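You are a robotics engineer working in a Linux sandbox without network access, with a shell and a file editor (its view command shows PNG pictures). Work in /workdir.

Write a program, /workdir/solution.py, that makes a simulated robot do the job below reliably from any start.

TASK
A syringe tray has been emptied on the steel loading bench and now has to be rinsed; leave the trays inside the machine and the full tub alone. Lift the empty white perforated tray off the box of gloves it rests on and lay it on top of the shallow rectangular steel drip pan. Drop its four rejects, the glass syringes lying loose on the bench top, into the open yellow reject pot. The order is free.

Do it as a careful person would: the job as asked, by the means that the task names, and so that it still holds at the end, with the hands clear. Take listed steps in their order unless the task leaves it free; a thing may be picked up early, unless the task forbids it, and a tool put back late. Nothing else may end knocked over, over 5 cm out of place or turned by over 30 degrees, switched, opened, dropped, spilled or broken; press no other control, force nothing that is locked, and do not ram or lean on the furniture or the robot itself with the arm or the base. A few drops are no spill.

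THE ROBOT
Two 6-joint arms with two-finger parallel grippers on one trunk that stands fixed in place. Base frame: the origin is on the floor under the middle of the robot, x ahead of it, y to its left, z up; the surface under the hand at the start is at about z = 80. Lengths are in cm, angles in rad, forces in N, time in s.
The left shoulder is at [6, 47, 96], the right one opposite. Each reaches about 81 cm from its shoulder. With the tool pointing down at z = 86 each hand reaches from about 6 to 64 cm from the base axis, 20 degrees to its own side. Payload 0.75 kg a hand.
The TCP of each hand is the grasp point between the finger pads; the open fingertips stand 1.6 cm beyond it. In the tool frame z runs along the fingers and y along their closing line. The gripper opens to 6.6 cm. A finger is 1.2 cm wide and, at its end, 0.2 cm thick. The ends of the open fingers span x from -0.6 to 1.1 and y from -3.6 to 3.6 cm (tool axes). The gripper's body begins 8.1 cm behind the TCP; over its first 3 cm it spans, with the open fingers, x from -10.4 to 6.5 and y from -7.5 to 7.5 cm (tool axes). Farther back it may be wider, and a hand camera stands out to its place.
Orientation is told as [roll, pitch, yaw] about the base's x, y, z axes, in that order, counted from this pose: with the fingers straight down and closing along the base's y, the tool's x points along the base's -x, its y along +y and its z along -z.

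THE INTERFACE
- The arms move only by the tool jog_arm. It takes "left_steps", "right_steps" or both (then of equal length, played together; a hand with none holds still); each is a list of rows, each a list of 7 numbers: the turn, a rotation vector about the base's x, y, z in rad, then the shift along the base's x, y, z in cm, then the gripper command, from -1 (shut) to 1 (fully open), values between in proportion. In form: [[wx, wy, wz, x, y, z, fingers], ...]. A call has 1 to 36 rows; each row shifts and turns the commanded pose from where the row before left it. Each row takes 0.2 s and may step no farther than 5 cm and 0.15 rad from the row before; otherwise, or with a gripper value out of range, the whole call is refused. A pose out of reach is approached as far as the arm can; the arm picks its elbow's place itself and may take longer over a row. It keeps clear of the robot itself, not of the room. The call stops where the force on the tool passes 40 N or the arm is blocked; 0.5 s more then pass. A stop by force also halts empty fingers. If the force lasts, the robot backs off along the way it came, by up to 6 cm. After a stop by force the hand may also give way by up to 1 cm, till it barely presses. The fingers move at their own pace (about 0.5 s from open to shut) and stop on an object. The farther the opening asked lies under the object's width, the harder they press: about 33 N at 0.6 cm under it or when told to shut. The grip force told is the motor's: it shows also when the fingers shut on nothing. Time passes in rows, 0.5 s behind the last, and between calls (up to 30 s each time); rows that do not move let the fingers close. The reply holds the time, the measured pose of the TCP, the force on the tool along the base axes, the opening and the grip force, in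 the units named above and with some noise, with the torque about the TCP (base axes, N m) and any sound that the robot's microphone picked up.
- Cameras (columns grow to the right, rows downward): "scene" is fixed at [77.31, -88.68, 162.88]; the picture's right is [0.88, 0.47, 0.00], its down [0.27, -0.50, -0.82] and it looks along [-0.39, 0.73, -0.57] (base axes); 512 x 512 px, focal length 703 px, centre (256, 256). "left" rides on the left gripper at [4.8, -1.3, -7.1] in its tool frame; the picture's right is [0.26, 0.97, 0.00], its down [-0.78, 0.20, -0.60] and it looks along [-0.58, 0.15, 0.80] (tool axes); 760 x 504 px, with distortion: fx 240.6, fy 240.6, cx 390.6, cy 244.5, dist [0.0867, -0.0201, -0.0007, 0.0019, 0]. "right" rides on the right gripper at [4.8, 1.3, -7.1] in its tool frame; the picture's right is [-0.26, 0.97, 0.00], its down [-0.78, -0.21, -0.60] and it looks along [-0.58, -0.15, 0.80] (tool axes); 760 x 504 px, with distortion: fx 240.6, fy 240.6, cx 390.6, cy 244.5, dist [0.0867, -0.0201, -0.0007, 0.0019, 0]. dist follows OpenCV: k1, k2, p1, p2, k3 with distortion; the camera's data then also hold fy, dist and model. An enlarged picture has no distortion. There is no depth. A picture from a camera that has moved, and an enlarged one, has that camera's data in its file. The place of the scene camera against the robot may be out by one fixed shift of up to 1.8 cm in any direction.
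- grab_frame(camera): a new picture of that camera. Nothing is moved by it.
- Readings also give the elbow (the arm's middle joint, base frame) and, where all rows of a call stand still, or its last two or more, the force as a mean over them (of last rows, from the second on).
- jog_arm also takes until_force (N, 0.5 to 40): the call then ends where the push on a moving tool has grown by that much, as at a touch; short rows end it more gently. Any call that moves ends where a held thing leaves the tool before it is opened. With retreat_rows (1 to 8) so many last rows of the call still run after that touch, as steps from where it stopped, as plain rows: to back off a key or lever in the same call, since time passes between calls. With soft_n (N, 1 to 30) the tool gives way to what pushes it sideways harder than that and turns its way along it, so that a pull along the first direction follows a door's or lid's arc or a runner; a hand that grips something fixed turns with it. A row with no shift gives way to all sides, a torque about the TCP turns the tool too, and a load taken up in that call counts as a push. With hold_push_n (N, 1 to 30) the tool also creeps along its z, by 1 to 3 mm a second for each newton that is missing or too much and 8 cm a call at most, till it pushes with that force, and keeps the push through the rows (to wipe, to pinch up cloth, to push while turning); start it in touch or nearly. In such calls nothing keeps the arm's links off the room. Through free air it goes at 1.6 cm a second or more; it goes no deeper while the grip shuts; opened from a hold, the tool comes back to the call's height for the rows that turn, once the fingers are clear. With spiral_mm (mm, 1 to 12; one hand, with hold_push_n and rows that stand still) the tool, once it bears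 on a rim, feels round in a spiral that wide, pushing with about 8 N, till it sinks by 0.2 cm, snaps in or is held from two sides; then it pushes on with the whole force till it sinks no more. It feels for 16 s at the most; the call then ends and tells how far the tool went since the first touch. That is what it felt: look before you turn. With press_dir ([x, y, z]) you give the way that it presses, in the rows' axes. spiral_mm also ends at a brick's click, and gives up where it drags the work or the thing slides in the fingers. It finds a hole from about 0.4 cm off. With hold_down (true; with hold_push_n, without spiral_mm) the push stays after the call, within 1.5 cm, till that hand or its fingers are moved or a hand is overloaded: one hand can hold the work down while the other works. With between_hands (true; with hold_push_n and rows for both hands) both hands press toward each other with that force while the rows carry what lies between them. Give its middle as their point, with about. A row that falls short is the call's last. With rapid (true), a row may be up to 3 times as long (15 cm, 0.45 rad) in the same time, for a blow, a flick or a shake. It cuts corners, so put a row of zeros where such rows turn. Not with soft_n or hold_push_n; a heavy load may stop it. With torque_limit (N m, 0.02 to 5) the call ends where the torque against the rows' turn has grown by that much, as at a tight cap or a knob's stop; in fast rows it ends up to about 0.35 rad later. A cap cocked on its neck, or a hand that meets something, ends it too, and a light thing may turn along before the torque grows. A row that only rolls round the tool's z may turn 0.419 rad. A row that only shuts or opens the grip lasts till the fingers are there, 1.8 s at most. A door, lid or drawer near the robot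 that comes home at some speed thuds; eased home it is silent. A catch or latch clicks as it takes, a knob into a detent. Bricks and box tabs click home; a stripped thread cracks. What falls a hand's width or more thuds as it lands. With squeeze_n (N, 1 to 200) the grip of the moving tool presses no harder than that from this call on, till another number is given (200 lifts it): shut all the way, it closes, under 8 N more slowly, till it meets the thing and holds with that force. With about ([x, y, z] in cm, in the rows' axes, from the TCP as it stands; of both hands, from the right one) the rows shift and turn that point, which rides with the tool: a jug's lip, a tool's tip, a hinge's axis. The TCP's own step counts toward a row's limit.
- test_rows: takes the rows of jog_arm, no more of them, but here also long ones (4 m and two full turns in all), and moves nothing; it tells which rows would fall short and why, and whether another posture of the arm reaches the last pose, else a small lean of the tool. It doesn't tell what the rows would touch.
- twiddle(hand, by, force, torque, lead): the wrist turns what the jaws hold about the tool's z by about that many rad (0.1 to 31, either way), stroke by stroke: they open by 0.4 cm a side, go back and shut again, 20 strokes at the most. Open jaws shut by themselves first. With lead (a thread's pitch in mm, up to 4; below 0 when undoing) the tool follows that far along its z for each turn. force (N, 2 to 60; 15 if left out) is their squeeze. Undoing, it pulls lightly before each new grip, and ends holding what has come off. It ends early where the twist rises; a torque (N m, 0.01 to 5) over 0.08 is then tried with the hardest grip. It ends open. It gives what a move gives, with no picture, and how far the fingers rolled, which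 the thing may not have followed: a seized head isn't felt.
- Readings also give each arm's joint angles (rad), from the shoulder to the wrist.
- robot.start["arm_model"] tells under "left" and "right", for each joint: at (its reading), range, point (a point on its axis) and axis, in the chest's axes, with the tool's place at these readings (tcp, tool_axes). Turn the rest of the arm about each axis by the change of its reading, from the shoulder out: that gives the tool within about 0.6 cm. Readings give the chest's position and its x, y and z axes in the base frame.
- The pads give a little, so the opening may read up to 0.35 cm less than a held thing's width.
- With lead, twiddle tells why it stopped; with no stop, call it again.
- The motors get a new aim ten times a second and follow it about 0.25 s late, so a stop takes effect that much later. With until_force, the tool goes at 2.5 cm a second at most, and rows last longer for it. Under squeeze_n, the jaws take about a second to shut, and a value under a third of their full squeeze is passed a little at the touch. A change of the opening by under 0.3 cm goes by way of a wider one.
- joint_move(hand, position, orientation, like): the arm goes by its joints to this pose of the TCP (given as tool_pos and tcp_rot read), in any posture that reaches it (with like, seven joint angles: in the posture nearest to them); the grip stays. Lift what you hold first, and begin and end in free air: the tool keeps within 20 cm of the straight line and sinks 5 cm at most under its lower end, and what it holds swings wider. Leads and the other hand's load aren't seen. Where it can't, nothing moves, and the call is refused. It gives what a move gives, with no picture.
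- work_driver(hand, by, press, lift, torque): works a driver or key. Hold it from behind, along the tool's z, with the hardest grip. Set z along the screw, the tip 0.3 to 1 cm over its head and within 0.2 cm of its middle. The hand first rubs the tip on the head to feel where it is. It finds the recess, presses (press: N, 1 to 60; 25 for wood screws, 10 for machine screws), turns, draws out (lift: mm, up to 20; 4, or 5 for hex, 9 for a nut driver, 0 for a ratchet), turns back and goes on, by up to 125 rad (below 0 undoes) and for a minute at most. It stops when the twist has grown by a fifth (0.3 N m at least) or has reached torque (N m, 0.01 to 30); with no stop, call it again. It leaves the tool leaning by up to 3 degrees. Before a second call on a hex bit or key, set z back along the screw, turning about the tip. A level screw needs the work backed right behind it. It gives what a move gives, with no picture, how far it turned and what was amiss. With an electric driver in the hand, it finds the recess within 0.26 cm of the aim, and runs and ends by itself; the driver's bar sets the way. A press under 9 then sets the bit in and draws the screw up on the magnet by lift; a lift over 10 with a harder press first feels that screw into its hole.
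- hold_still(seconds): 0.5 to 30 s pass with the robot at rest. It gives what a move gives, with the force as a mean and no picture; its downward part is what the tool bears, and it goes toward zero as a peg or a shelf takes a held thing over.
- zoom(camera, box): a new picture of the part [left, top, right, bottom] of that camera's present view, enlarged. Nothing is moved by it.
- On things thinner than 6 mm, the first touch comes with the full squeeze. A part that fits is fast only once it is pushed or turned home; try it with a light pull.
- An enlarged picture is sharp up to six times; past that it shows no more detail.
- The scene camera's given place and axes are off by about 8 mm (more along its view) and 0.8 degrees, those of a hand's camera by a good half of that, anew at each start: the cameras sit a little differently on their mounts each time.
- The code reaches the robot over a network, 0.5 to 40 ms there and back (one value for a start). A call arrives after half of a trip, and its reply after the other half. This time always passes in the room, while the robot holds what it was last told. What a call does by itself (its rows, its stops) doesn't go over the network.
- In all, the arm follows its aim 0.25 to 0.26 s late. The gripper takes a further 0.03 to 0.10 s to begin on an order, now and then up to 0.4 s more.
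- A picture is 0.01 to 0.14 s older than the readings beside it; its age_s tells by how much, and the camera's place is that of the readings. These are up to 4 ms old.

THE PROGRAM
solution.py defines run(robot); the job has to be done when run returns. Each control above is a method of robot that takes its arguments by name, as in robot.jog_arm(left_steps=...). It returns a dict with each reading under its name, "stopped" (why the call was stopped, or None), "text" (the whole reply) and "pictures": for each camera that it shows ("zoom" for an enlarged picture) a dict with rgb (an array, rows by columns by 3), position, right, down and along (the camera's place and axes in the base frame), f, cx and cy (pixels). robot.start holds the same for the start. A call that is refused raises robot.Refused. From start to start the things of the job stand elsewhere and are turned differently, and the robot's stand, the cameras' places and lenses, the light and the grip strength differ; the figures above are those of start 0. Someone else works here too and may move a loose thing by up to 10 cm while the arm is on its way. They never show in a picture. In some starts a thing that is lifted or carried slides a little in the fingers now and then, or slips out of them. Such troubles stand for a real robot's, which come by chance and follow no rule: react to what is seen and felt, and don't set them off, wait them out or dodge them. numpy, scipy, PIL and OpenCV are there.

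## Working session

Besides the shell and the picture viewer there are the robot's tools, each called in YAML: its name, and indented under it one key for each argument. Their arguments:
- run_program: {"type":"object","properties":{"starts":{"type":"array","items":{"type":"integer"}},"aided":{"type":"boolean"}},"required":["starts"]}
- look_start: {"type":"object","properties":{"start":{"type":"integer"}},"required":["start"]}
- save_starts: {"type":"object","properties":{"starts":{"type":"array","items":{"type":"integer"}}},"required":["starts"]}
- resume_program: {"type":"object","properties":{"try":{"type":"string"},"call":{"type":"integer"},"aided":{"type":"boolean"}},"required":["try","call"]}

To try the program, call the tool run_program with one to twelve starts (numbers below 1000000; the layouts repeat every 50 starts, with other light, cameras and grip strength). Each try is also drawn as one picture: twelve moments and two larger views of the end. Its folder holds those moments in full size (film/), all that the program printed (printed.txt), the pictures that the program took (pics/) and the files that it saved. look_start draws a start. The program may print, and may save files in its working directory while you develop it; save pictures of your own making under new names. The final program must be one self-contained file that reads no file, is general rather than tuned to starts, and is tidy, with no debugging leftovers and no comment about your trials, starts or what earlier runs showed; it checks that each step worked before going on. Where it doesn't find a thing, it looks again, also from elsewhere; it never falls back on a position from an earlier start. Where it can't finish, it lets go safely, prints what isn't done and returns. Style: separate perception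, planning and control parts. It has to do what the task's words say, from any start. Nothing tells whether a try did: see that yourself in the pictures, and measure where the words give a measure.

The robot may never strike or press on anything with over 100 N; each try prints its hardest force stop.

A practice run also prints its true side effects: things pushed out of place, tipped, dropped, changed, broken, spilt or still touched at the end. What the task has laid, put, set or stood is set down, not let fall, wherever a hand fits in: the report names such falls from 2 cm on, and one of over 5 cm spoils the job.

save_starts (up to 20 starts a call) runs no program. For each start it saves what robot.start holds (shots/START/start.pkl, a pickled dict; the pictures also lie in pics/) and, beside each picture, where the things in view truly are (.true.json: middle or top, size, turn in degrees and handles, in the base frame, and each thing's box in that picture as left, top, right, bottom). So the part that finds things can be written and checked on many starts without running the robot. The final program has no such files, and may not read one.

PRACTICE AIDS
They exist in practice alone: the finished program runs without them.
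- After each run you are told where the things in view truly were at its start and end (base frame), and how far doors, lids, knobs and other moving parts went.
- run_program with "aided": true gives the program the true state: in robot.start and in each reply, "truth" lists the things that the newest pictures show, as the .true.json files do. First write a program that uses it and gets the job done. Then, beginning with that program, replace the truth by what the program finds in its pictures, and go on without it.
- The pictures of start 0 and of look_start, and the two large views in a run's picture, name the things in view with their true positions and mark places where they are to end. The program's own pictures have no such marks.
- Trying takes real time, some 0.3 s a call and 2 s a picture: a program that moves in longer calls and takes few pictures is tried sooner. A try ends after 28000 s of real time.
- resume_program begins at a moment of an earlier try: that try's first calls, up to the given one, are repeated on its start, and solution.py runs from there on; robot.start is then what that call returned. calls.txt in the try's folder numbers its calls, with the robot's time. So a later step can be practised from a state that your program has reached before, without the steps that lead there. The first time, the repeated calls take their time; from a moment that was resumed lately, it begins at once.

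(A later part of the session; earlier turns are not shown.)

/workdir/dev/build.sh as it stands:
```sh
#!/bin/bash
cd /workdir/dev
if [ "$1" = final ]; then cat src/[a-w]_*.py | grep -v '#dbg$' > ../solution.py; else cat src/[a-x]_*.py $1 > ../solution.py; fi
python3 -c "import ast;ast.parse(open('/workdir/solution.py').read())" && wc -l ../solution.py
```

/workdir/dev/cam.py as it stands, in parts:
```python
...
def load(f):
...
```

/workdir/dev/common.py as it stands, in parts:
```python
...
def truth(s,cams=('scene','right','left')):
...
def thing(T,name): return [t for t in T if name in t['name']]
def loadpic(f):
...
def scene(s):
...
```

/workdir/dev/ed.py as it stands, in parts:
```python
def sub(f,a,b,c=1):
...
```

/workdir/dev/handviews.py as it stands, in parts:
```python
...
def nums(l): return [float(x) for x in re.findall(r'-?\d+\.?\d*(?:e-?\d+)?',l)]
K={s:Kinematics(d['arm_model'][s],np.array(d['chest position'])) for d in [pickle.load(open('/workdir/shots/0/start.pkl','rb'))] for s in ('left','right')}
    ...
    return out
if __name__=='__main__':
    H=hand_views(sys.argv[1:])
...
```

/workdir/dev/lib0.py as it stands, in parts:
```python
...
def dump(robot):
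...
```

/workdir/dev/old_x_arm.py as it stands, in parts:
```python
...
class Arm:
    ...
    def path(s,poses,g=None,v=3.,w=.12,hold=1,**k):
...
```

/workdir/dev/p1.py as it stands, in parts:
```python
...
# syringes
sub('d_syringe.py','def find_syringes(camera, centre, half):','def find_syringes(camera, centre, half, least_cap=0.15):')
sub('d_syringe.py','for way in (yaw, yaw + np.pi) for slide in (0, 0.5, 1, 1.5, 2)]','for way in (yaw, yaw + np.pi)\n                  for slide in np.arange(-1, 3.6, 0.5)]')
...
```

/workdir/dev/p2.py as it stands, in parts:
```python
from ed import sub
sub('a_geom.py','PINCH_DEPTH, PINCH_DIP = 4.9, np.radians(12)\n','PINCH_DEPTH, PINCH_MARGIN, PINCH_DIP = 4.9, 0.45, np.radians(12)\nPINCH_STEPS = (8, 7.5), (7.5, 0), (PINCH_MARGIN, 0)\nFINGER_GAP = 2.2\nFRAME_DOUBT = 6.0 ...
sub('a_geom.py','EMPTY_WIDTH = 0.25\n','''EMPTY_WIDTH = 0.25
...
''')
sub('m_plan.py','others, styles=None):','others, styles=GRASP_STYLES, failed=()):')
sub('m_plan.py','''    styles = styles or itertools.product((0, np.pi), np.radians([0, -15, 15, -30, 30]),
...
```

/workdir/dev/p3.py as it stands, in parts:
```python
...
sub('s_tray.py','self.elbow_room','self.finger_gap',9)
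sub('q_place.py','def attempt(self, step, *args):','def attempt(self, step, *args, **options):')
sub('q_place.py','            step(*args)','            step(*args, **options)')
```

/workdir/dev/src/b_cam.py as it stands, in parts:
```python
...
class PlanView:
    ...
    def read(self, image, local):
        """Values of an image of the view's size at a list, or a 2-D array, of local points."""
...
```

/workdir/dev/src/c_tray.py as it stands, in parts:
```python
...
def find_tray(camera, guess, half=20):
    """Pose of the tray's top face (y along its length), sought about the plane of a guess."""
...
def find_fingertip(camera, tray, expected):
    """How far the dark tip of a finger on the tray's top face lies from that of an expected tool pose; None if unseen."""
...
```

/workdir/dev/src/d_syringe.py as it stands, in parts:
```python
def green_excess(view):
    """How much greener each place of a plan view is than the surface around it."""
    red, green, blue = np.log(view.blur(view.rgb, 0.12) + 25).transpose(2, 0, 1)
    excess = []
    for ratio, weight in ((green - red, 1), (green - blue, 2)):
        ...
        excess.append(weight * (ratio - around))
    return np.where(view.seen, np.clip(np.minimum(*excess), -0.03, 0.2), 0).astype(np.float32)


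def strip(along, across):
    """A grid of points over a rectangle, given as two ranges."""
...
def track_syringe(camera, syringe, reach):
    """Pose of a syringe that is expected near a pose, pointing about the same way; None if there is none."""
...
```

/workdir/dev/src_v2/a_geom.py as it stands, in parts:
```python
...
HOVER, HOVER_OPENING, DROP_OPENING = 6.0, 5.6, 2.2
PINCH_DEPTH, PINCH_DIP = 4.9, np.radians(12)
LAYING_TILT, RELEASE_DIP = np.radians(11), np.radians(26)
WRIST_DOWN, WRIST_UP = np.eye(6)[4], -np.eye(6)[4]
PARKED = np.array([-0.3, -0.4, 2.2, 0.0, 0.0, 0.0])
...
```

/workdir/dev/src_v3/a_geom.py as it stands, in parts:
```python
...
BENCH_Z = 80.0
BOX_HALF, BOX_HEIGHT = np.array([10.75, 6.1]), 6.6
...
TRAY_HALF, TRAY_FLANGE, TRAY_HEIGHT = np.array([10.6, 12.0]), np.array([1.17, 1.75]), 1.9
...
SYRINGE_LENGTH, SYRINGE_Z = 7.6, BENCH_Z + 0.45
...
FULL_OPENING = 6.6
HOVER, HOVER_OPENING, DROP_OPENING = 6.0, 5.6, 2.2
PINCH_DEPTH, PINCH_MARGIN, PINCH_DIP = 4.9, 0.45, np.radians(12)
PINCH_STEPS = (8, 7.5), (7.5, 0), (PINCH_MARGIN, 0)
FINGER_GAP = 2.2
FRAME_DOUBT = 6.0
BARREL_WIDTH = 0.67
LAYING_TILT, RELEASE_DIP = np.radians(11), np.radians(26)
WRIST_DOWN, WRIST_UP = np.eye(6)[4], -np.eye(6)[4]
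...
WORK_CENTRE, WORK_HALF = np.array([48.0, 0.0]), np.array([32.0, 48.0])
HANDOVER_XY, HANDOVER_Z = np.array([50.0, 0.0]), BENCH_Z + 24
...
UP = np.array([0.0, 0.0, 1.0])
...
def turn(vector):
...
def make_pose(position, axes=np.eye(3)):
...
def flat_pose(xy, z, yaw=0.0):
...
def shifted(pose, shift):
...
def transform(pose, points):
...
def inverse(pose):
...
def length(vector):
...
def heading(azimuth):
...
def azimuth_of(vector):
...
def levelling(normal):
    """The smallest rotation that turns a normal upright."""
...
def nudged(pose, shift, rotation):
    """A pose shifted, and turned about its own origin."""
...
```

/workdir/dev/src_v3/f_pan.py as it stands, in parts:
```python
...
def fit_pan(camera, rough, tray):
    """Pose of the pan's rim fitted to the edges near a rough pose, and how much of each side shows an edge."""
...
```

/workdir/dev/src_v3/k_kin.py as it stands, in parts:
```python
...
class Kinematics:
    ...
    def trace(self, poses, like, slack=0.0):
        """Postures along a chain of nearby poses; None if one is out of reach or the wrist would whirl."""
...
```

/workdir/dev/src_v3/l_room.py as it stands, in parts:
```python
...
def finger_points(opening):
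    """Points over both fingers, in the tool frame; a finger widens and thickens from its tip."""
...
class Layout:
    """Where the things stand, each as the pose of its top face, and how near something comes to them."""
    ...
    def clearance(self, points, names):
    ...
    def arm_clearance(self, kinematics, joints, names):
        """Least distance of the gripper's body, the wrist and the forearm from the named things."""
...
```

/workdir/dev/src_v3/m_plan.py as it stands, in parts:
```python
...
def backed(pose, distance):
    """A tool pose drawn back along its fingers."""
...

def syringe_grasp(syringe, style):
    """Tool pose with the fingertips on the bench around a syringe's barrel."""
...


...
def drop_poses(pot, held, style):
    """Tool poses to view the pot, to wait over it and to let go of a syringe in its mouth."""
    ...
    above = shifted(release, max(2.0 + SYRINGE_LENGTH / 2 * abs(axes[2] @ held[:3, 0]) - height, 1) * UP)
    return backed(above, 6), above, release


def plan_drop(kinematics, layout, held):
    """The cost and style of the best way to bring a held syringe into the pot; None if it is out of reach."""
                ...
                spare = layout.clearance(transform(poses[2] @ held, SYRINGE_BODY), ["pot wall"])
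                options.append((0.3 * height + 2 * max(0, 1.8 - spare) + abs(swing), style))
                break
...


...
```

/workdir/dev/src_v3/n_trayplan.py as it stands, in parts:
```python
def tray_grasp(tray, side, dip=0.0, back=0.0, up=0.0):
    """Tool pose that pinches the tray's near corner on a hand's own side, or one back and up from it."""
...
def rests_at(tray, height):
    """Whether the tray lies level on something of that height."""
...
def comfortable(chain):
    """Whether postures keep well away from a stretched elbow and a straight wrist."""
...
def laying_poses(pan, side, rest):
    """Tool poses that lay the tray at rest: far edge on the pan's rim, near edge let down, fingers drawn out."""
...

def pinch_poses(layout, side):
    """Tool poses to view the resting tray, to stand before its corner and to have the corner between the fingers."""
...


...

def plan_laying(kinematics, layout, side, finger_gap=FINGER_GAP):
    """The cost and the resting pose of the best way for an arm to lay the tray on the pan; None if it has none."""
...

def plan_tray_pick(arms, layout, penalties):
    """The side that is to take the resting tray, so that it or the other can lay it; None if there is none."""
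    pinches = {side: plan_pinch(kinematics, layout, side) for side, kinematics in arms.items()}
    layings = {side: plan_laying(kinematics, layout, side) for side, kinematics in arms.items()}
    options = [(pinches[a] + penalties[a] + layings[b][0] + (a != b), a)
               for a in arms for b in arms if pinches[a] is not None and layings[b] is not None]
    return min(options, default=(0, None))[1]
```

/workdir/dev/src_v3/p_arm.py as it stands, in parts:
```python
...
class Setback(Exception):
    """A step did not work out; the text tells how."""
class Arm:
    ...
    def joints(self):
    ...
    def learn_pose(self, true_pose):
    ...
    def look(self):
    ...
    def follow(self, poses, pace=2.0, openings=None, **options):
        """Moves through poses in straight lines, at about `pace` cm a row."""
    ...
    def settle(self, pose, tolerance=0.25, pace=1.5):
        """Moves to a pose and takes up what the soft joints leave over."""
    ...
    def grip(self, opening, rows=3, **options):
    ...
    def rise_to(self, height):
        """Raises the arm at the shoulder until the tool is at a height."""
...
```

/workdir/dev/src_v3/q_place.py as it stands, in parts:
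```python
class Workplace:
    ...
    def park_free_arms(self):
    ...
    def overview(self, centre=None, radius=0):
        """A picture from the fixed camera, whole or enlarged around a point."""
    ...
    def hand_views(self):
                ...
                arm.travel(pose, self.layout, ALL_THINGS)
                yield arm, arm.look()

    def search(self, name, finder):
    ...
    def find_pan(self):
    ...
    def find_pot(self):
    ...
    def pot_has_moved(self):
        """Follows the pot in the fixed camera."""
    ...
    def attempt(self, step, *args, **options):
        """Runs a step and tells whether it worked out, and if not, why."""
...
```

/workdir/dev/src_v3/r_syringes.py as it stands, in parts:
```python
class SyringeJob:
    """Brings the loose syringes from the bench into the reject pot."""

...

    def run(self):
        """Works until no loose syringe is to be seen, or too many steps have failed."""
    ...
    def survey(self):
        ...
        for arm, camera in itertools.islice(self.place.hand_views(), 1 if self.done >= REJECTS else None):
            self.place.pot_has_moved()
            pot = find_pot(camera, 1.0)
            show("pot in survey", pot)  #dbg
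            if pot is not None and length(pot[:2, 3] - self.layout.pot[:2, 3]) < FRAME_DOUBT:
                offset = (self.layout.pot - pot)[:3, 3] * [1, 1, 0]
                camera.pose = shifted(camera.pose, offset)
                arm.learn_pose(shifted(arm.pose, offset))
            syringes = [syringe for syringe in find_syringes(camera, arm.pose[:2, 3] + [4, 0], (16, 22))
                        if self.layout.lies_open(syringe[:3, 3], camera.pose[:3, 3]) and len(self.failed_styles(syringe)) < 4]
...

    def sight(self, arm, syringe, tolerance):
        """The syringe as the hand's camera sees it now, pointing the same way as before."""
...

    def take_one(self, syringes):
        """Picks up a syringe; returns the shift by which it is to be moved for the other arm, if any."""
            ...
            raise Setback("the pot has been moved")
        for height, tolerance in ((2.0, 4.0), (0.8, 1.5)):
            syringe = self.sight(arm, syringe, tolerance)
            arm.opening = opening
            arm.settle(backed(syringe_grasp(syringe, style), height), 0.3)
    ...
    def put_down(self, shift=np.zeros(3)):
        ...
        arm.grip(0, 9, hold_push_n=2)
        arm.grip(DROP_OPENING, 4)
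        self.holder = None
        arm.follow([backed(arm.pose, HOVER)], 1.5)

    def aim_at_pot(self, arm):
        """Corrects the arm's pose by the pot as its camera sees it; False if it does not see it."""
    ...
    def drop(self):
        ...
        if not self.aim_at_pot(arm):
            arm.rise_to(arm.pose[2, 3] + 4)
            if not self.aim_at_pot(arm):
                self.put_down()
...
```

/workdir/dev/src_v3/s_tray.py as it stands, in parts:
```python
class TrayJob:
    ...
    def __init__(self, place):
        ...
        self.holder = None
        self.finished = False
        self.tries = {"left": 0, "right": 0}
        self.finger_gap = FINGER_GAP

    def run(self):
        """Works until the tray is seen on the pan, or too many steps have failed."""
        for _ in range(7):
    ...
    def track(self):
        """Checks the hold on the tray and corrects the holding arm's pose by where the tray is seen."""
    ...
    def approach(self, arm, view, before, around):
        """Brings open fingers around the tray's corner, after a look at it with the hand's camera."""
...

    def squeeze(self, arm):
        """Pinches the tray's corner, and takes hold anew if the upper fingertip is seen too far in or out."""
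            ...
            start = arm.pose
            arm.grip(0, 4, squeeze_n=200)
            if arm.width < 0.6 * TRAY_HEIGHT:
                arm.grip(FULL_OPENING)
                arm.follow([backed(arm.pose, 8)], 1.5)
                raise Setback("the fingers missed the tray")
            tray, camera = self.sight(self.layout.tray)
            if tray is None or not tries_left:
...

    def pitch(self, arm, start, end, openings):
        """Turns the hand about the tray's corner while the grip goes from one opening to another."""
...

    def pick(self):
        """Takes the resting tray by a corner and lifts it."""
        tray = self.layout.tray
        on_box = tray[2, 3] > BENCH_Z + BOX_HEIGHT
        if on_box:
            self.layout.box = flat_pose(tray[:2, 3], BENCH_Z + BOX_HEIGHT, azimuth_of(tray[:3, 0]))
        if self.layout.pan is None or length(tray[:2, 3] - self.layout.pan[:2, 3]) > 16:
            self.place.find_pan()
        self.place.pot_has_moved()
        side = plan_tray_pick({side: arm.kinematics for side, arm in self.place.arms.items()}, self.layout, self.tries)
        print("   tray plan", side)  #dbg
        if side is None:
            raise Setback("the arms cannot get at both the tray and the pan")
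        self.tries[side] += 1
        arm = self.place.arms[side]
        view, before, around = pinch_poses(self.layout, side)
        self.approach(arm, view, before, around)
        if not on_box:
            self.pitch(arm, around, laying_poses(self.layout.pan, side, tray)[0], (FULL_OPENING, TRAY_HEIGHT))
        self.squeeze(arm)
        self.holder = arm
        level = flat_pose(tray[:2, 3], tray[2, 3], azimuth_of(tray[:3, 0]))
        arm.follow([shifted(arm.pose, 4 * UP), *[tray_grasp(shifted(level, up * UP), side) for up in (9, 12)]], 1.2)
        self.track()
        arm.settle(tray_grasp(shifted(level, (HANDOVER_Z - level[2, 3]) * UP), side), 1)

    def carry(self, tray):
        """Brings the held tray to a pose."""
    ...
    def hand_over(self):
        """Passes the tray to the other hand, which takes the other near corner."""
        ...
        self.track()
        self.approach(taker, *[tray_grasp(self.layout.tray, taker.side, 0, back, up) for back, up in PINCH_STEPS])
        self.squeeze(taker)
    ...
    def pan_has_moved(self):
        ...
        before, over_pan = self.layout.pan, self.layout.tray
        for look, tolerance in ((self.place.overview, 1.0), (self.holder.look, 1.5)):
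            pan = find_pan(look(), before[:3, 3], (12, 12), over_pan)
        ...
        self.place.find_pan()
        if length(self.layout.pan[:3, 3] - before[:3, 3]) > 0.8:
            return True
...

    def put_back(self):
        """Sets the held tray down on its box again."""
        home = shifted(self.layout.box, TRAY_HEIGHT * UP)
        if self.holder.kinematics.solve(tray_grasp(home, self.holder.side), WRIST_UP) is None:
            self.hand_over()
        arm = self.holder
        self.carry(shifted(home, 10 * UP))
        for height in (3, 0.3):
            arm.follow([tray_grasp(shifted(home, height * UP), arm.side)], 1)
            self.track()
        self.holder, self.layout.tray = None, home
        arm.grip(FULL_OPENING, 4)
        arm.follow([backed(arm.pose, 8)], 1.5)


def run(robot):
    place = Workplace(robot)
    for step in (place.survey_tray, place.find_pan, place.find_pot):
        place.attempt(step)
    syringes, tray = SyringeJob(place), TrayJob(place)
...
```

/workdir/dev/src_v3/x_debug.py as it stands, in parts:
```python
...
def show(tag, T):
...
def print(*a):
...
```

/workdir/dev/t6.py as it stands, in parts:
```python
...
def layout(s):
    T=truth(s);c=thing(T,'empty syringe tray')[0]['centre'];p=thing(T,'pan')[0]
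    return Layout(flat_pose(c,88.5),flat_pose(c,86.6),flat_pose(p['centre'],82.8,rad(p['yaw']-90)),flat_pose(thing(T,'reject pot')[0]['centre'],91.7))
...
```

View /workdir/dev/m.png

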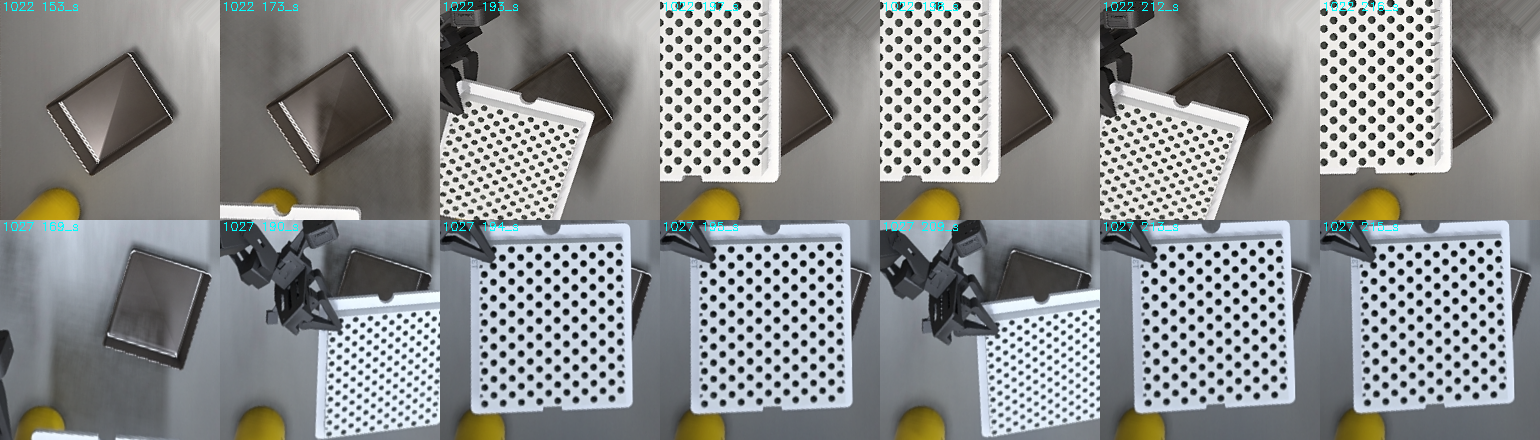

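```bash
cd /workdir/dev; python3 - <<'EOF'
from ed import sub
# --- syringe colour mask
sub('d_syringe.py','''    return np.where(view.seen, np.clip(np.minimum(*excess), -0.03, 0.2), 0).astype(np.float32)''',
'''    pale = view.seen & (green - blue < 0.35)
    return np.where(pale, np.clip(np.minimum(*excess), -0.03, 0.2), 0).astype(np.float32)''')
# --- pan confirmation
s=open('src/f_pan.py').read().rstrip()+'''


def pan_shows(camera, pan, tray):
    """Whether a long and a short side of the pan, as far as the tray leaves them in sight, are at a known pose."""
    pose, support = fit_pan(camera, pan, tray)
    print('      pan shows', pose[:2, 3] - pan[:2, 3], support)  #dbg
    return length(pose[:3, 3] - pan[:3, 3]) < 0.7 and min(support[::2].max(), support[1::2].max()) > 0.3


'''
open('src/f_pan.py','w').write(s)
# --- drop
sub('m_plan.py','''    return backed(above, 6), above, release''','''    return make_pose(pot[:3, 3] - axes @ [1, 0, 10.5], axes), above, release''')
sub('m_plan.py','''                options.append((0.3 * height + 2 * max(0, 1.8 - spare) + abs(swing), style))''',
'''                options.append((0.3 * height + 2 * max(0, 1.8 - spare) + abs(swing) + 8 * stretch(chain), style))''')
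sub('m_plan.py','''def syringe_grasp(syringe, style):''','''def stretch(chain):
    """How far postures straighten the elbow into the range where the force readings are mostly friction."""
    return max(0, 1.05 - min(joints[2] for joints in chain))


def syringe_grasp(syringe, style):''')
EOF
cat > runcam.py <<'EOF'
from handviews import *
def fix_of(d):
    f=sorted(glob.glob(d+'/pics/*_zoom.png'))[0];seen=find_tray(loadpic(f),flat_pose(WORK_CENTRE,88.5),WORK_HALF)
    level=make_pose(np.r_[seen[:2,3],88.5],levelling(seen[:3,2])@seen[:3,:3]);return level@inverse(seen)
def pose_of(l): v=nums(l);return make_pose(v[:3],turn(np.radians(v[3:6])))
EOF
cat > t28.py <<'EOF'
from runcam import *
import common
from multiprocessing import Pool
def one(d):
    L=open(d+'/log.txt').read().split('\n');log=[];common.print=lambda *a:log.append(a)
    k=next((i for i,l in enumerate(L) if l.strip().startswith(('pan under tray','scene pan'))),None)
    if k is None: return None
    pan=pose_of([l for l in L[:k] if l.strip().startswith('pan (')][-1]);tray=pose_of([l for l in L[:k] if 'scene tray (' in l][-1]);fix=fix_of(d)
    first=max(int(os.path.basename(f)[:3]) for f in glob.glob(d+'/pics/*'))-110
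    for f in sorted(glob.glob(d+'/pics/*_scene.png')):
        if int(os.path.basename(f)[:3])<140: continue
        c=loadpic(f);c.pose=fix@c.pose;T=find_tray(c,tray)
        if T is not None and length(T[:3,3]-tray[:3,3])<1:
            ok=pan_shows(c,pan,tray);l=log[-1]
            rng=np.random.default_rng(0);fp=0
            for _ in range(20):
                r=rng.uniform(2,10);fp+=pan_shows(c,nudged(pan,r*heading(rng.uniform(0,6.3)),rng.uniform(-.1,.1)*UP*(rng.random()<.5)),tray)
            return d.split('/')[-1],ok,l[1],l[2],fp
for r in Pool(2).map(one,sorted(glob.glob('/workdir/runs/01[467]_start*'))):
    if r: print(*r)
EOF
time python3 t28.py
```

```text
014_start10 True [-0.29  0.3 ] [0.04 0.   0.66 0.98] 0
014_start12 True [-0.29 -0.08] [0.83 0.   0.02 0.6 ] 0
014_start5 True [-0.11  0.09] [0.27 0.   0.47 0.98] 0
014_start6 True [-0.   -0.02] [0.91 0.94 0.52 0.26] 0
014_start7 True [-0.   -0.07] [0.91 0.41 0.47 0.96] 0
014_start8 True [-0. -0.] [0.9  0.46 0.   0.81] 0
014_start9 True [-0.04 -0.09] [0.95 0.9  0.44 0.44] 0
016_start11 False [0.01 1.01] [0.05 0.   0.79 0.63] 0
016_start13 True [-0.41 -0.13] [0.   0.07 0.74 0.72] 0
016_start14 True [-0.09 -0.09] [0.31 0.   0.62 0.86] 1
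016_start15 True [ 0.23 -0.31] [0.31 0.   0.08 0.81] 0
016_start16 True [-0.08  0.06] [0.23 0.   0.41 0.91] 0
016_start17 True [-0.28  0.36] [0.07 0.23 0.95 0.65] 0
016_start18 True [0.06 0.06] [0.8  0.66 0.05 0.38] 2
016_start19 True [-0.04 -0.1 ] [0.42 0.   0.82 0.96] 0
016_start20 True [-0.48 -0.01] [0.7  0.   0.   0.93] 0
016_start21 True [ 0.04 -0.2 ] [0.68 0.8  0.04 0.11] 0
016_start6 True [0. 0.] [0.9  0.93 0.52 0.31] 0
016_start7 True [ 0.02 -0.12] [0.91 0.   0.27 0.97] 0
017_start1022 True [-0.24  0.18] [0.16 0.   0.39 0.96] 0
017_start1023 False [-0.11  1.3 ] [0.68 0.16 0.   0.92] 0
017_start1024 True [-0.03 -0.15] [0.73 0.95 0.4  0.  ] 1
017_start1025 False [0.32 0.68] [0.12 0.   0.67 0.81] 0
017_start1026 True [-0.05 -0.09] [0.94 0.77 0.07 0.  ] 0
017_start1027 True [0.02 0.23] [0.12 0.   0.37 0.89] 1
017_start1028 True [-0.22  0.06] [0.   0.45 0.71 0.16] 0
017_start1029 True [-0.32  0.18] [0.88 0.   0.15 0.92] 0
017_start1030 True [-0.27 -0.1 ] [0.   0.   0.69 0.38] 0
017_start1031 True [ 0.01 -0.02] [0.93 0.52 0.47 0.55] 1
017_start1032 True [-0.09  0.02] [0.39 0.5  0.91 0.59] 0
real	2m26.035s
user	4m21.264s
sys	0m4.165s
```

```bash
cd /workdir/dev; python3 - <<'EOF'
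from ed import sub
sub('a_geom.py','''PINCH_DEPTH, PINCH_MARGIN, PINCH_DIP = 4.9, 0.45, np.radians(12)
PINCH_STEPS = (8, 7.5), (7.5, 0), (PINCH_MARGIN, 0)
''','''PINCH_DEPTH, PINCH_DIP = 4.9, np.radians(12)
PINCH_STEPS = (8, 8.5), (7.5, 0), (0, 0)
''')
# ---- planning
s=open('src/n_trayplan.py').read()
a=s.index('def pinch_poses');b=s.index('def plan_laying')
s=s[:a]+'''def pinch_poses(tray, side, dip):
    """Tool poses to view the tray, to stand before its corner and to have the corner between the fingers."""
    return [tray_grasp(tray, side, dip, back, up) for back, up in PINCH_STEPS]


def scoop_poses(tray, side, pan):
    """The same for a tray that lies low, where the lower finger has to come in along the bench."""
    _, release, clear = laying_poses(pan, side, tray)
    return tray_grasp(tray, side, RELEASE_DIP, *PINCH_STEPS[0]), clear, release


def plan_pinch(kinematics, layout, side):
    """The cost, the tray's pose as held, the poses and whether they scoop, for taking the resting tray; or None."""
    options = []
    for tray in (layout.tray, layout.tray @ flat_pose([0, 0], 0, np.pi)):
        ways = [(abs(dip - PINCH_DIP), pinch_poses(tray, side, dip), False) for dip in PINCH_DIP + np.radians([0, -12, 10])]
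        for effort, poses, scoop in ways + [(2, scoop_poses(tray, side, layout.pan), True)]:
            chain = kinematics.trace([*poses, tray_grasp(shifted(tray, 15 * UP), side)], WRIST_UP, 0.02)
            if chain is None:
                continue
            fingers = np.vstack([transform(pose, finger_points(FULL_OPENING)) for pose in poses])
            room = min(layout.arm_clearance(kinematics, joints, ("stand", "pot", "pan", "box")) for joints in chain)
            height = min(layout.arm_clearance(kinematics, joints, ["bench"]) for joints in chain)
            if min(room, height) > 1 and layout.clearance(fingers, ("pot", "pan", "box")) > 0.3 and layout.clearance(fingers, ["bench"]) > -0.3:
                options.append((effort + max(0, 4 - room) + 3 * (not comfortable(chain)), tray, poses, scoop))
    return min(options, key=lambda option: option[0], default=None)


'''+s[b:]
a=s.index('def plan_tray_pick')
s=s[:a]+'''def plan_tray_pick(arms, layout, penalties):
    """The side that is to take the resting tray, so that it or the other can lay it, and its pinch; or None."""
    pinches = {side: plan_pinch(kinematics, layout, side) for side, kinematics in arms.items()}
    layings = {side: plan_laying(kinematics, layout, side) for side, kinematics in arms.items()}
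    options = [(pinches[a][0] + penalties[a] + layings[b][0] + (a != b), a)
               for a in arms for b in arms if pinches[a] and layings[b]]
    return (min(options)[1], *pinches[min(options)[1]][1:]) if options else None


def aside_poses(kinematics, side, pan, eye):
    """Poses to hold the tray in, those first that leave an eye the freest view of the pan."""
    def openness(tray):
        shadow = eye + (tray[:3, 3] - eye) * (eye[2] - pan[2, 3]) / (eye[2] - tray[2, 3])
        return min(length(shadow - pan[:3, 3]), 35) - 0.1 * length(tray[:3, 3] - pan[:3, 3])

    trays = [flat_pose([HANDOVER_XY[0], y], HANDOVER_Z + 2) for y in range(-30, 31, 10)]
    return sorted((tray for tray in trays if comfortable(kinematics.trace([tray_grasp(tray, side)], WRIST_UP, 0.05))),
                  key=openness, reverse=True)


'''
open('src/n_trayplan.py','w').write(s)

# ---- workplace
sub('q_place.py','''                yield arm, arm.look()
''','''                yield arm, self.look_by_pot(arm)

    def look_by_pot(self, arm):
        """A picture from a hand; if the pot is in it, its place puts the camera and the arm's pose right."""
        camera = arm.look()
        self.pot_has_moved()
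        pot = find_pot(camera, 1.0)
        show("pot in survey", pot)  #dbg
        if pot is not None and self.layout.pot is not None and length(pot[:2, 3] - self.layout.pot[:2, 3]) < FRAME_DOUBT:
            offset = (self.layout.pot - pot)[:3, 3] * [1, 1, 0]
            camera.pose = shifted(camera.pose, offset)
            arm.learn_pose(shifted(arm.pose, offset))
        return camera
''')
sub('r_syringes.py','''            self.place.pot_has_moved()
            pot = find_pot(camera, 1.0)
            show("pot in survey", pot)  #dbg
            if pot is not None and length(pot[:2, 3] - self.layout.pot[:2, 3]) < FRAME_DOUBT:
                offset = (self.layout.pot - pot)[:3, 3] * [1, 1, 0]
                camera.pose = shifted(camera.pose, offset)
                arm.learn_pose(shifted(arm.pose, offset))
''','')
s=open('src/r_syringes.py').read()
a=s.index('    def sight(');b=s.index('    def take_one')
s=s[:a]+s[b:]
s=s.replace('''        for height, tolerance in ((2.0, 4.0), (0.8, 1.5)):
            syringe = self.sight(arm, syringe, tolerance)
''','''        for height, reach in ((2.0, 4.0), (0.8, 1.5)):
            syringe = track_syringe(arm.look(), syringe, reach)
            if syringe is None:
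                raise Setback("the syringe is not where it was seen")
''')
s=s.replace('''            arm.rise_to(arm.pose[2, 3] + 4)
''','''            arm.follow([backed(view, 5)])
''')
s=s.replace('''        arm.grip(DROP_OPENING, 4)
        self.holder = None
        self.done += 1
        arm.follow([above, view], 2.5)
''','''        if not self.place.attempt(arm.grip, DROP_OPENING, 4) and arm.width < BARREL_WIDTH + 0.35:
            arm.grip(0)
            raise Setback("the fingers have not opened")
        self.holder = None
        self.done += 1
        arm.follow([above, view], 2.5)
''')
open('src/r_syringes.py','w').write(s)

# ---- tray job
s=open('src/s_tray.py').read()
a=s.index('    def squeeze(');b=s.index('    def pitch(')
s=s[:a]+'''    def squeeze(self, arm, deeper=0.0):
        """Pinches the tray's corner, and takes hold anew if the upper fingertip is seen too far in or out."""
        for tries_left in (3, 2, 1, 0):
            start = arm.pose
            arm.grip(0, 4, squeeze_n=200)
            if arm.width < 0.6 * TRAY_HEIGHT:
                break
            tray, camera = self.sight(self.layout.tray)
            if tray is None:
                return
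            aim = tray_grasp(tray, arm.side, back=-deeper)
            offset = find_fingertip(camera, tray, aim)
            print('      tip', offset, None if offset is None else offset @ aim[:3, 2])  #dbg
            offset = -1.2 * aim[:3, 2] if offset is None else offset
            depth = offset @ aim[:3, 2]
            # A dark patch that reaches much too far is the hand hiding its own fingertip.
            if depth > 2 or (-0.45 < depth < 0.6 and length(offset) < 1.0) or (depth > -0.7 and not tries_left):
                return
            if tries_left:
                arm.grip(FULL_OPENING)
                arm.settle(shifted(start, -offset), 0.2, 1)
        arm.grip(FULL_OPENING)
        arm.follow([backed(arm.pose, 8)], 1.5)
        raise Setback("the fingers have no good hold on the tray")

'''+s[b:]
a=s.index('    def pick(');b=s.index('    def carry(')
s=s[:a]+'''    def pick(self):
        """Takes the resting tray by a corner and lifts it."""
        tray = self.layout.tray
        if not self.lifted and rests_at(tray, BENCH_Z + BOX_HEIGHT):
            self.layout.box = shifted(tray, -TRAY_HEIGHT * UP)
        if self.layout.pan is None or length(tray[:2, 3] - self.layout.pan[:2, 3]) > 16:
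            self.place.find_pan()
        self.place.pot_has_moved()
        plan = plan_tray_pick({side: arm.kinematics for side, arm in self.place.arms.items()}, self.layout, self.tries)
        if plan is None:
            raise Setback("the arms cannot get at both the tray and the pan")
        side, tray, poses, scoop = plan
        print("   tray plan", scoop, side)  #dbg
        self.tries[side] += 1
        arm, self.layout.tray = self.place.arms[side], tray
        self.approach(arm, *poses)
        if scoop:
            self.pitch(arm, poses[2], laying_poses(self.layout.pan, side, tray)[0], (FULL_OPENING, TRAY_HEIGHT))
        # The fingers settle flat on the tray as it comes off, which draws the upper one back a little.
        self.squeeze(arm, 0.35)
        self.holder, self.lifted = arm, True
        level = flat_pose(tray[:2, 3], tray[2, 3], azimuth_of(tray[:3, 0]))
        arm.follow([shifted(arm.pose, 4 * UP), *[tray_grasp(shifted(level, up * UP), side) for up in (9, 12)]], 1.2)
        self.track()
        arm.settle(tray_grasp(shifted(level, (HANDOVER_Z - level[2, 3]) * UP), side), 1)

'''+s[b:]
s=s.replace('''        self.finished = False
        self.tries''','''        self.lifted = self.finished = False
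        self.tries''')
s=s.replace('''*[tray_grasp(self.layout.tray, taker.side, 0, back, up) for back, up in PINCH_STEPS])''','''*pinch_poses(self.layout.tray, taker.side, 0))''')
a=s.index('        for look, tolerance in ((self.place.overview');b=s.index('        if length(self.layout.pan[:3, 3] - before')
s=s[:a]+'''        if pan_shows(self.place.overview(), before, over_pan):
            return False
        for aside in aside_poses(self.holder.kinematics, self.holder.side, before, self.place.scene.pose[:3, 3])[:3]:
            self.carry(aside)
            pan = find_pan(self.place.overview(), WORK_CENTRE, WORK_HALF - 8, self.layout.tray)
            show("pan aside", pan)  #dbg
            if pan is not None:
                self.layout.pan = pan
                break
        else:
            self.place.attempt(self.place.find_pan)
            self.place.park_free_arms()
'''+s[b:]
s=s.replace('''            arm.grip(0, 4, squeeze_n=200)
            arm.follow([shifted(touch, 11 * UP)], 1.2)
            raise
''','''            arm.grip(0, 4, squeeze_n=200)
            if arm.width > 0.6 * TRAY_HEIGHT:
                arm.follow([shifted(touch, 11 * UP)], 1.2)
                raise
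            self.pitch(arm, touch, release, (TRAY_HEIGHT, FULL_OPENING))
''')
a=s.index('    def put_back(');b=s.index('def run(')
s=s[:a]+'''    def put_back(self):
        """Sets the held tray down on its box again, with a hand that has room there."""
        home = shifted(self.layout.box, TRAY_HEIGHT * UP)
        at_home = Layout(home, self.layout.box, self.layout.pan, self.layout.pot)
        if plan_pinch(self.holder.kinematics, at_home, self.holder.side) is None:
            self.hand_over()
        arm = self.holder
        plan = plan_pinch(arm.kinematics, at_home, arm.side)
        if plan is None:
            raise Setback("there is no room to put the tray back")
        _, home, (_, before, around), _ = plan
        self.carry(shifted(home, 10 * UP))
        arm.follow([shifted(around, 6 * UP), shifted(around, 0.5 * UP)], 1)
        self.holder, self.layout.tray = None, home
        arm.grip(FULL_OPENING, 4)
        arm.follow([before], 1.5)


'''+s[b:]
s=s.replace('for step in (place.survey_tray, place.find_pan, place.find_pot):','for step in (place.survey_tray, place.find_pot, place.find_pan):')
open('src/s_tray.py','w').write(s)
EOF
cat t6.py | head -20; cat > t29.py <<'EOF'
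from common import *
import common,io,contextlib
common.print=lambda *a:None
from handviews import K
def lay(s):
    th=truth(s)
    def P(n,z):
        t=thing(th,n)[0];return flat_pose(t['centre'],z,np.radians(t.get('turn',0)))
    c,_=scene(s);tray=P('empty syringe tray',88.5);tray=find_tray(c,tray)
    f=f'cache/L{s}.pkl'
    if os.path.exists(f): return Layout(*pickle.load(open(f,'rb'))),c,th
    a=(tray,shifted(tray,-1.9*UP),find_pan(c,WORK_CENTRE,WORK_HALF-8,tray),find_pot(c));pickle.dump(a,open(f,'wb'))
    return Layout(*a),c,th
if __name__=='__main__':
  for s in range(40):
    L,c,th=lay(s)
    if L.pot is None: L.pot=flat_pose(thing(th,'reject pot')[0]['centre'],91.7)
    if L.pan is None: print(s,'no pan');continue
    p=plan_tray_pick(K,L,{'left':0,'right':0})
    S=flat_pose([26,-10],SYRINGE_Z,np.pi);held=inverse(syringe_grasp(S,(np.pi,0,0,0)))@S
    o=[]
    for side in ('right','left'):
        d=plan_drop(K[side],L,held)
        o.append(None if d is None else (round(d[0],1),round(np.degrees(d[1][1])),float(d[1][2]),round(min(j[2] for j in K[side].trace(drop_poses(L.pot,held,d[1]),WRIST_DOWN)),2)))
    print(s,L.pot[:2,3].round(),p[0],p[3],round(np.degrees(np.arcsin(-p[2][2][2,2]))),str(o).replace('np.float64',''),[t[1,3] for t in aside_poses(K['right'],'right',L.pan,c.pose[:3,3])].__repr__().replace('np.float64','').replace('.0',''))
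EOF
python3 t29.py
```

```text
from common import *
rad=np.radians
d0=pickle.load(open('/workdir/shots/0/start.pkl','rb'))
K={h:Kinematics(d0['arm_model'][h],np.array(d0['chest position'])) for h in ('left','right')}
def layout(s):
    T=truth(s);c=thing(T,'empty syringe tray')[0]['centre'];p=thing(T,'pan')[0]
    return Layout(flat_pose(c,88.5),flat_pose(c,86.6),flat_pose(p['centre'],82.8,rad(p['yaw']-90)),flat_pose(thing(T,'reject pot')[0]['centre'],91.7))
def release(Ly,az,dip,roll,off,back=0):
    u=heading(az);ax=tool_axes(az,dip,roll)
    tip=Ly.pan[:3,3]-u*(10.8+off+back);tip[2]=82.8-3.4*np.sin(dip)-.3
    down=ax[:,1]*-np.sign(ax[2,1])
    return make_pose(tip-3.3*down-1.6*ax[:,2],ax)
if __name__=='__main__':
  print(K['left'].limits,K['left'].shoulder)
  for s in range(40):
    Ly=layout(s);out=[]
    for h in ('left',):
      for dip in (24,34):
       for roll in (-1,1):
        line=''Traceback (most recent call last):
  File "/workdir/dev/t29.py", line 1, in <module>
    from common import *
  File "/workdir/dev/common.py", line 2, in <module>
    for n in sorted(glob.glob('/workdir/dev/src/[a-w]_*.py')): exec(compile(open(n).read(),n,'exec'))
                                                                    ~~~~~~~^^^^^^^^^^^^^^^^^^^^^^^^^
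  File "/workdir/dev/src/s_tray.py", line 252
    def next_step(self):
                        ^
IndentationError: unindent does not match any outer indentation level
```

```bash
cd /workdir/dev; python3 - <<'EOF'
s=open('src/s_tray.py').read()
a=s.index('\ndef run(self)')+1;b=s.index('def run(robot)')
open('src/s_tray.py','w').write(s[:a]+s[b:])
EOF
grep -n "def " src/s_tray.py; python3 t29.py
```

```text
4:    def __init__(self, place):
11:    def run(self):
20:    def next_step(self):
42:    def lies_on_pan(self):
46:    def sight(self, guess):
53:    def track(self):
66:    def approach(self, arm, view, before, around):
93:    def squeeze(self, arm, deeper=0.0):
118:    def pitch(self, arm, start, end, openings):
125:    def pick(self):
151:    def carry(self, tray):
158:    def hand_over(self):
171:    def pan_has_moved(self):
191:    def lay(self, rest):
225:    def put_back(self):
243:def run(robot):
0 [34. 15.] left False 12 [((0.2), 42, 0.5, (1.08)), ((0.4), 50, 0.0, (2.17))] [(0), (10), (-10), (20), (-20), (-30)]
1 [33. 15.] left False 12 [((0.2), 42, 0.5, (1.11)), ((0.4), 50, 0.0, (2.17))] [(-20), (-30), (-10), (20), (0), (10)]
2 [31. 16.] left False 12 [((0.2), 42, 0.5, (1.12)), ((0.4), 50, 0.0, (2.24))] [(-30), (20), (-20), (10), (-10), (0)]
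3 [36. 28.] left False 12 [None, ((0.4), 50, 0.0, (2.38))] [(-20), (-30), (-10), (0), (20), (10)]
4 [33. 20.] left False 12 [((1.7), 35, 1.0, (0.88)), ((0.4), 50, 0.0, (2.32))] [(-10), (0), (-20), (-30), (20), (10)]
5 [29.  8.] left False 12 [((0.2), 42, 0.5, (1.58)), ((0.4), 50, 0.0, (2.05))] [(-30), (-20), (0), (10), (20), (-10)]
6 [32. 14.] right False 12 [((0.2), 42, 0.5, (1.19)), ((0.4), 50, 0.0, (2.17))] [(-20), (-30), (-10), (20), (0), (10)]
7 [28. 16.] left False 12 [((0.2), 42, 0.5, (1.19)), ((0.4), 50, 0.0, (2.29))] [(-20), (-30), (-10), (0), (20), (10)]
8 [32. 17.] right False 12 [((0.3), 35, 1.0, (1.15)), ((0.4), 50, 0.0, (2.24))] [(20), (-30), (10), (-20), (0), (-10)]
9 [29. 21.] right False 12 [((1.2), 35, 1.0, (0.94)), ((0.4), 50, 0.0, (2.41))] [(-20), (-30), (-10), (0), (20), (10)]
10 [33. 20.] left False 12 [((1.5), 35, 1.0, (0.9)), ((0.4), 50, 0.0, (2.31))] [(10), (20), (0), (-30), (-10), (-20)]
11 [32. 24.] left False 12 [None, ((0.4), 50, 0.0, (2.39))] [(-20), (-30), (-10), (20), (0), (10)]
12 [32. 23.] left False 12 [None, ((0.4), 50, 0.0, (2.37))] [(0), (-30), (-10), (10), (-20), (20)]
13 [28. 19.] left False 12 [((0.3), 35, 1.0, (1.13)), ((0.4), 50, 0.0, (2.37))] [(20), (10), (-30), (0), (-20), (-10)]
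14 [30. 20.] left False 12 [((0.5), 35, 1.0, (1.02)), ((0.4), 50, 0.0, (2.35))] [(-10), (0), (-20), (-30), (10), (20)]
15 [27.  9.] left False 12 [((0.2), 42, 0.5, (1.57)), ((0.4), 50, 0.0, (2.12))] [(-10), (-20), (-30), (0), (10), (20)]
16 [28. 17.] left False 12 [((0.2), 42, 0.5, (1.07)), ((0.4), 50, 0.0, (2.33))] [(20), (-30), (10), (-20), (0), (-10)]
17 [31.  7.] left False 12 [((0.2), 42, 0.5, (1.56)), ((0.4), 50, 0.0, (2.0))] [(-20), (-30), (20), (10), (-10), (0)]
18 [26.  9.] left False 12 [((0.2), 42, 0.5, (1.57)), ((0.4), 50, 0.0, (2.15))] [(10), (20), (-30), (0), (-20), (-10)]
19 [26. 18.] right False 12 [((0.2), 42, 0.5, (1.09)), ((0.4), 50, 0.0, (2.38))] [(-10), (-20), (-30), (0), (20), (10)]
20 [27. 12.] left False 12 [((0.2), 42, 0.5, (1.39)), ((0.4), 50, 0.0, (2.22))] [(20), (10), (-30), (0), (-20), (-10)]
21 [30. 10.] left False 12 [((0.2), 42, 0.5, (1.46)), ((0.4), 50, 0.0, (2.11))] [(-10), (-20), (-30), (0), (10), (20)]
22 [33.  8.] left False 12 [((0.2), 42, 0.5, (1.49)), ((0.4), 50, 0.0, (1.97))] [(-10), (-20), (0), (-30), (10), (20)]
23 [27. 13.] left False 12 [((0.2), 42, 0.5, (1.35)), ((0.4), 50, 0.0, (2.25))] [(-10), (-20), (-30), (0), (10), (20)]
24 [30. 11.] left False 12 [((0.2), 42, 0.5, (1.4)), ((0.4), 50, 0.0, (2.14))] [(-20), (10), (-30), (20), (-10), (0)]
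25 [36. 13.] left False 12 [((0.2), 42, 0.5, (1.13)), ((0.4), 50, 0.0, (2.05))] [(-20), (-10), (-30), (0), (10), (20)]
26 no pan
27 [37. 11.] left False 12 [((0.2), 42, 0.5, (1.21)), ((0.4), 50, 0.0, (1.97))] [(-10), (0), (10), (20), (-20), (-30)]
28 [32. 11.] left False 12 [((0.2), 42, 0.5, (1.36)), ((0.4), 50, 0.0, (2.08))] [(20), (-30), (10), (-20), (0), (-10)]
29 [30.  9.] left False 12 [((0.2), 42, 0.5, (1.5)), ((0.4), 50, 0.0, (2.06))] [(-10), (-20), (20), (-30), (0), (10)]
30 [30. 18.] left False 12 [((0.3), 35, 1.0, (1.13)), ((0.4), 50, 0.0, (2.31))] [(-30), (-20), (20), (-10), (10), (0)]
31 [33. 21.] left False 12 [((2.0), 35, 1.0, (0.84)), ((0.4), 50, 0.0, (2.3))] [(-10), (-20), (0), (-30), (20), (10)]
32 [32. 19.] left False 12 [((0.8), 35, 1.0, (0.99)), ((0.4), 50, 0.0, (2.31))] [(-10), (-20), (-30), (0), (20), (10)]
33 [30. 19.] left False 12 [((0.3), 35, 1.0, (1.06)), ((0.4), 50, 0.0, (2.34))] [(10), (20), (-30), (0), (-20), (-10)]
34 [29. 16.] left False 12 [((0.2), 42, 0.5, (1.14)), ((0.4), 50, 0.0, (2.3))] [(0), (10), (20), (-10), (-20), (-30)]
35 [35. 23.] left False 12 [None, ((0.4), 50, 0.0, (2.33))] [(-10), (0), (-30), (10), (-20), (20)]
36 [32.  8.] left False 12 [((0.2), 42, 0.5, (1.5)), ((0.4), 50, 0.0, (2.02))] [(-20), (-10), (-30), (20), (10), (0)]
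37 [28.  6.] left False 12 [((0.2), 42, 0.5, (1.7)), ((0.4), 50, 0.0, (2.0))] [(-10), (0), (10), (-30), (20), (-20)]
38 [31. 23.] left False 12 [None, ((0.4), 50, 0.0, (2.4))] [(0), (10), (20), (-10), (-30), (-20)]
39 [30. 18.] left False 12 [((0.3), 35, 1.0, (1.15)), ((0.4), 50, 0.0, (2.3))] [(10), (20), (0), (-30), (-10), (-20)]
```

```bash
cd /workdir/dev; ./build.sh
```

```text
1613 ../solution.py
```

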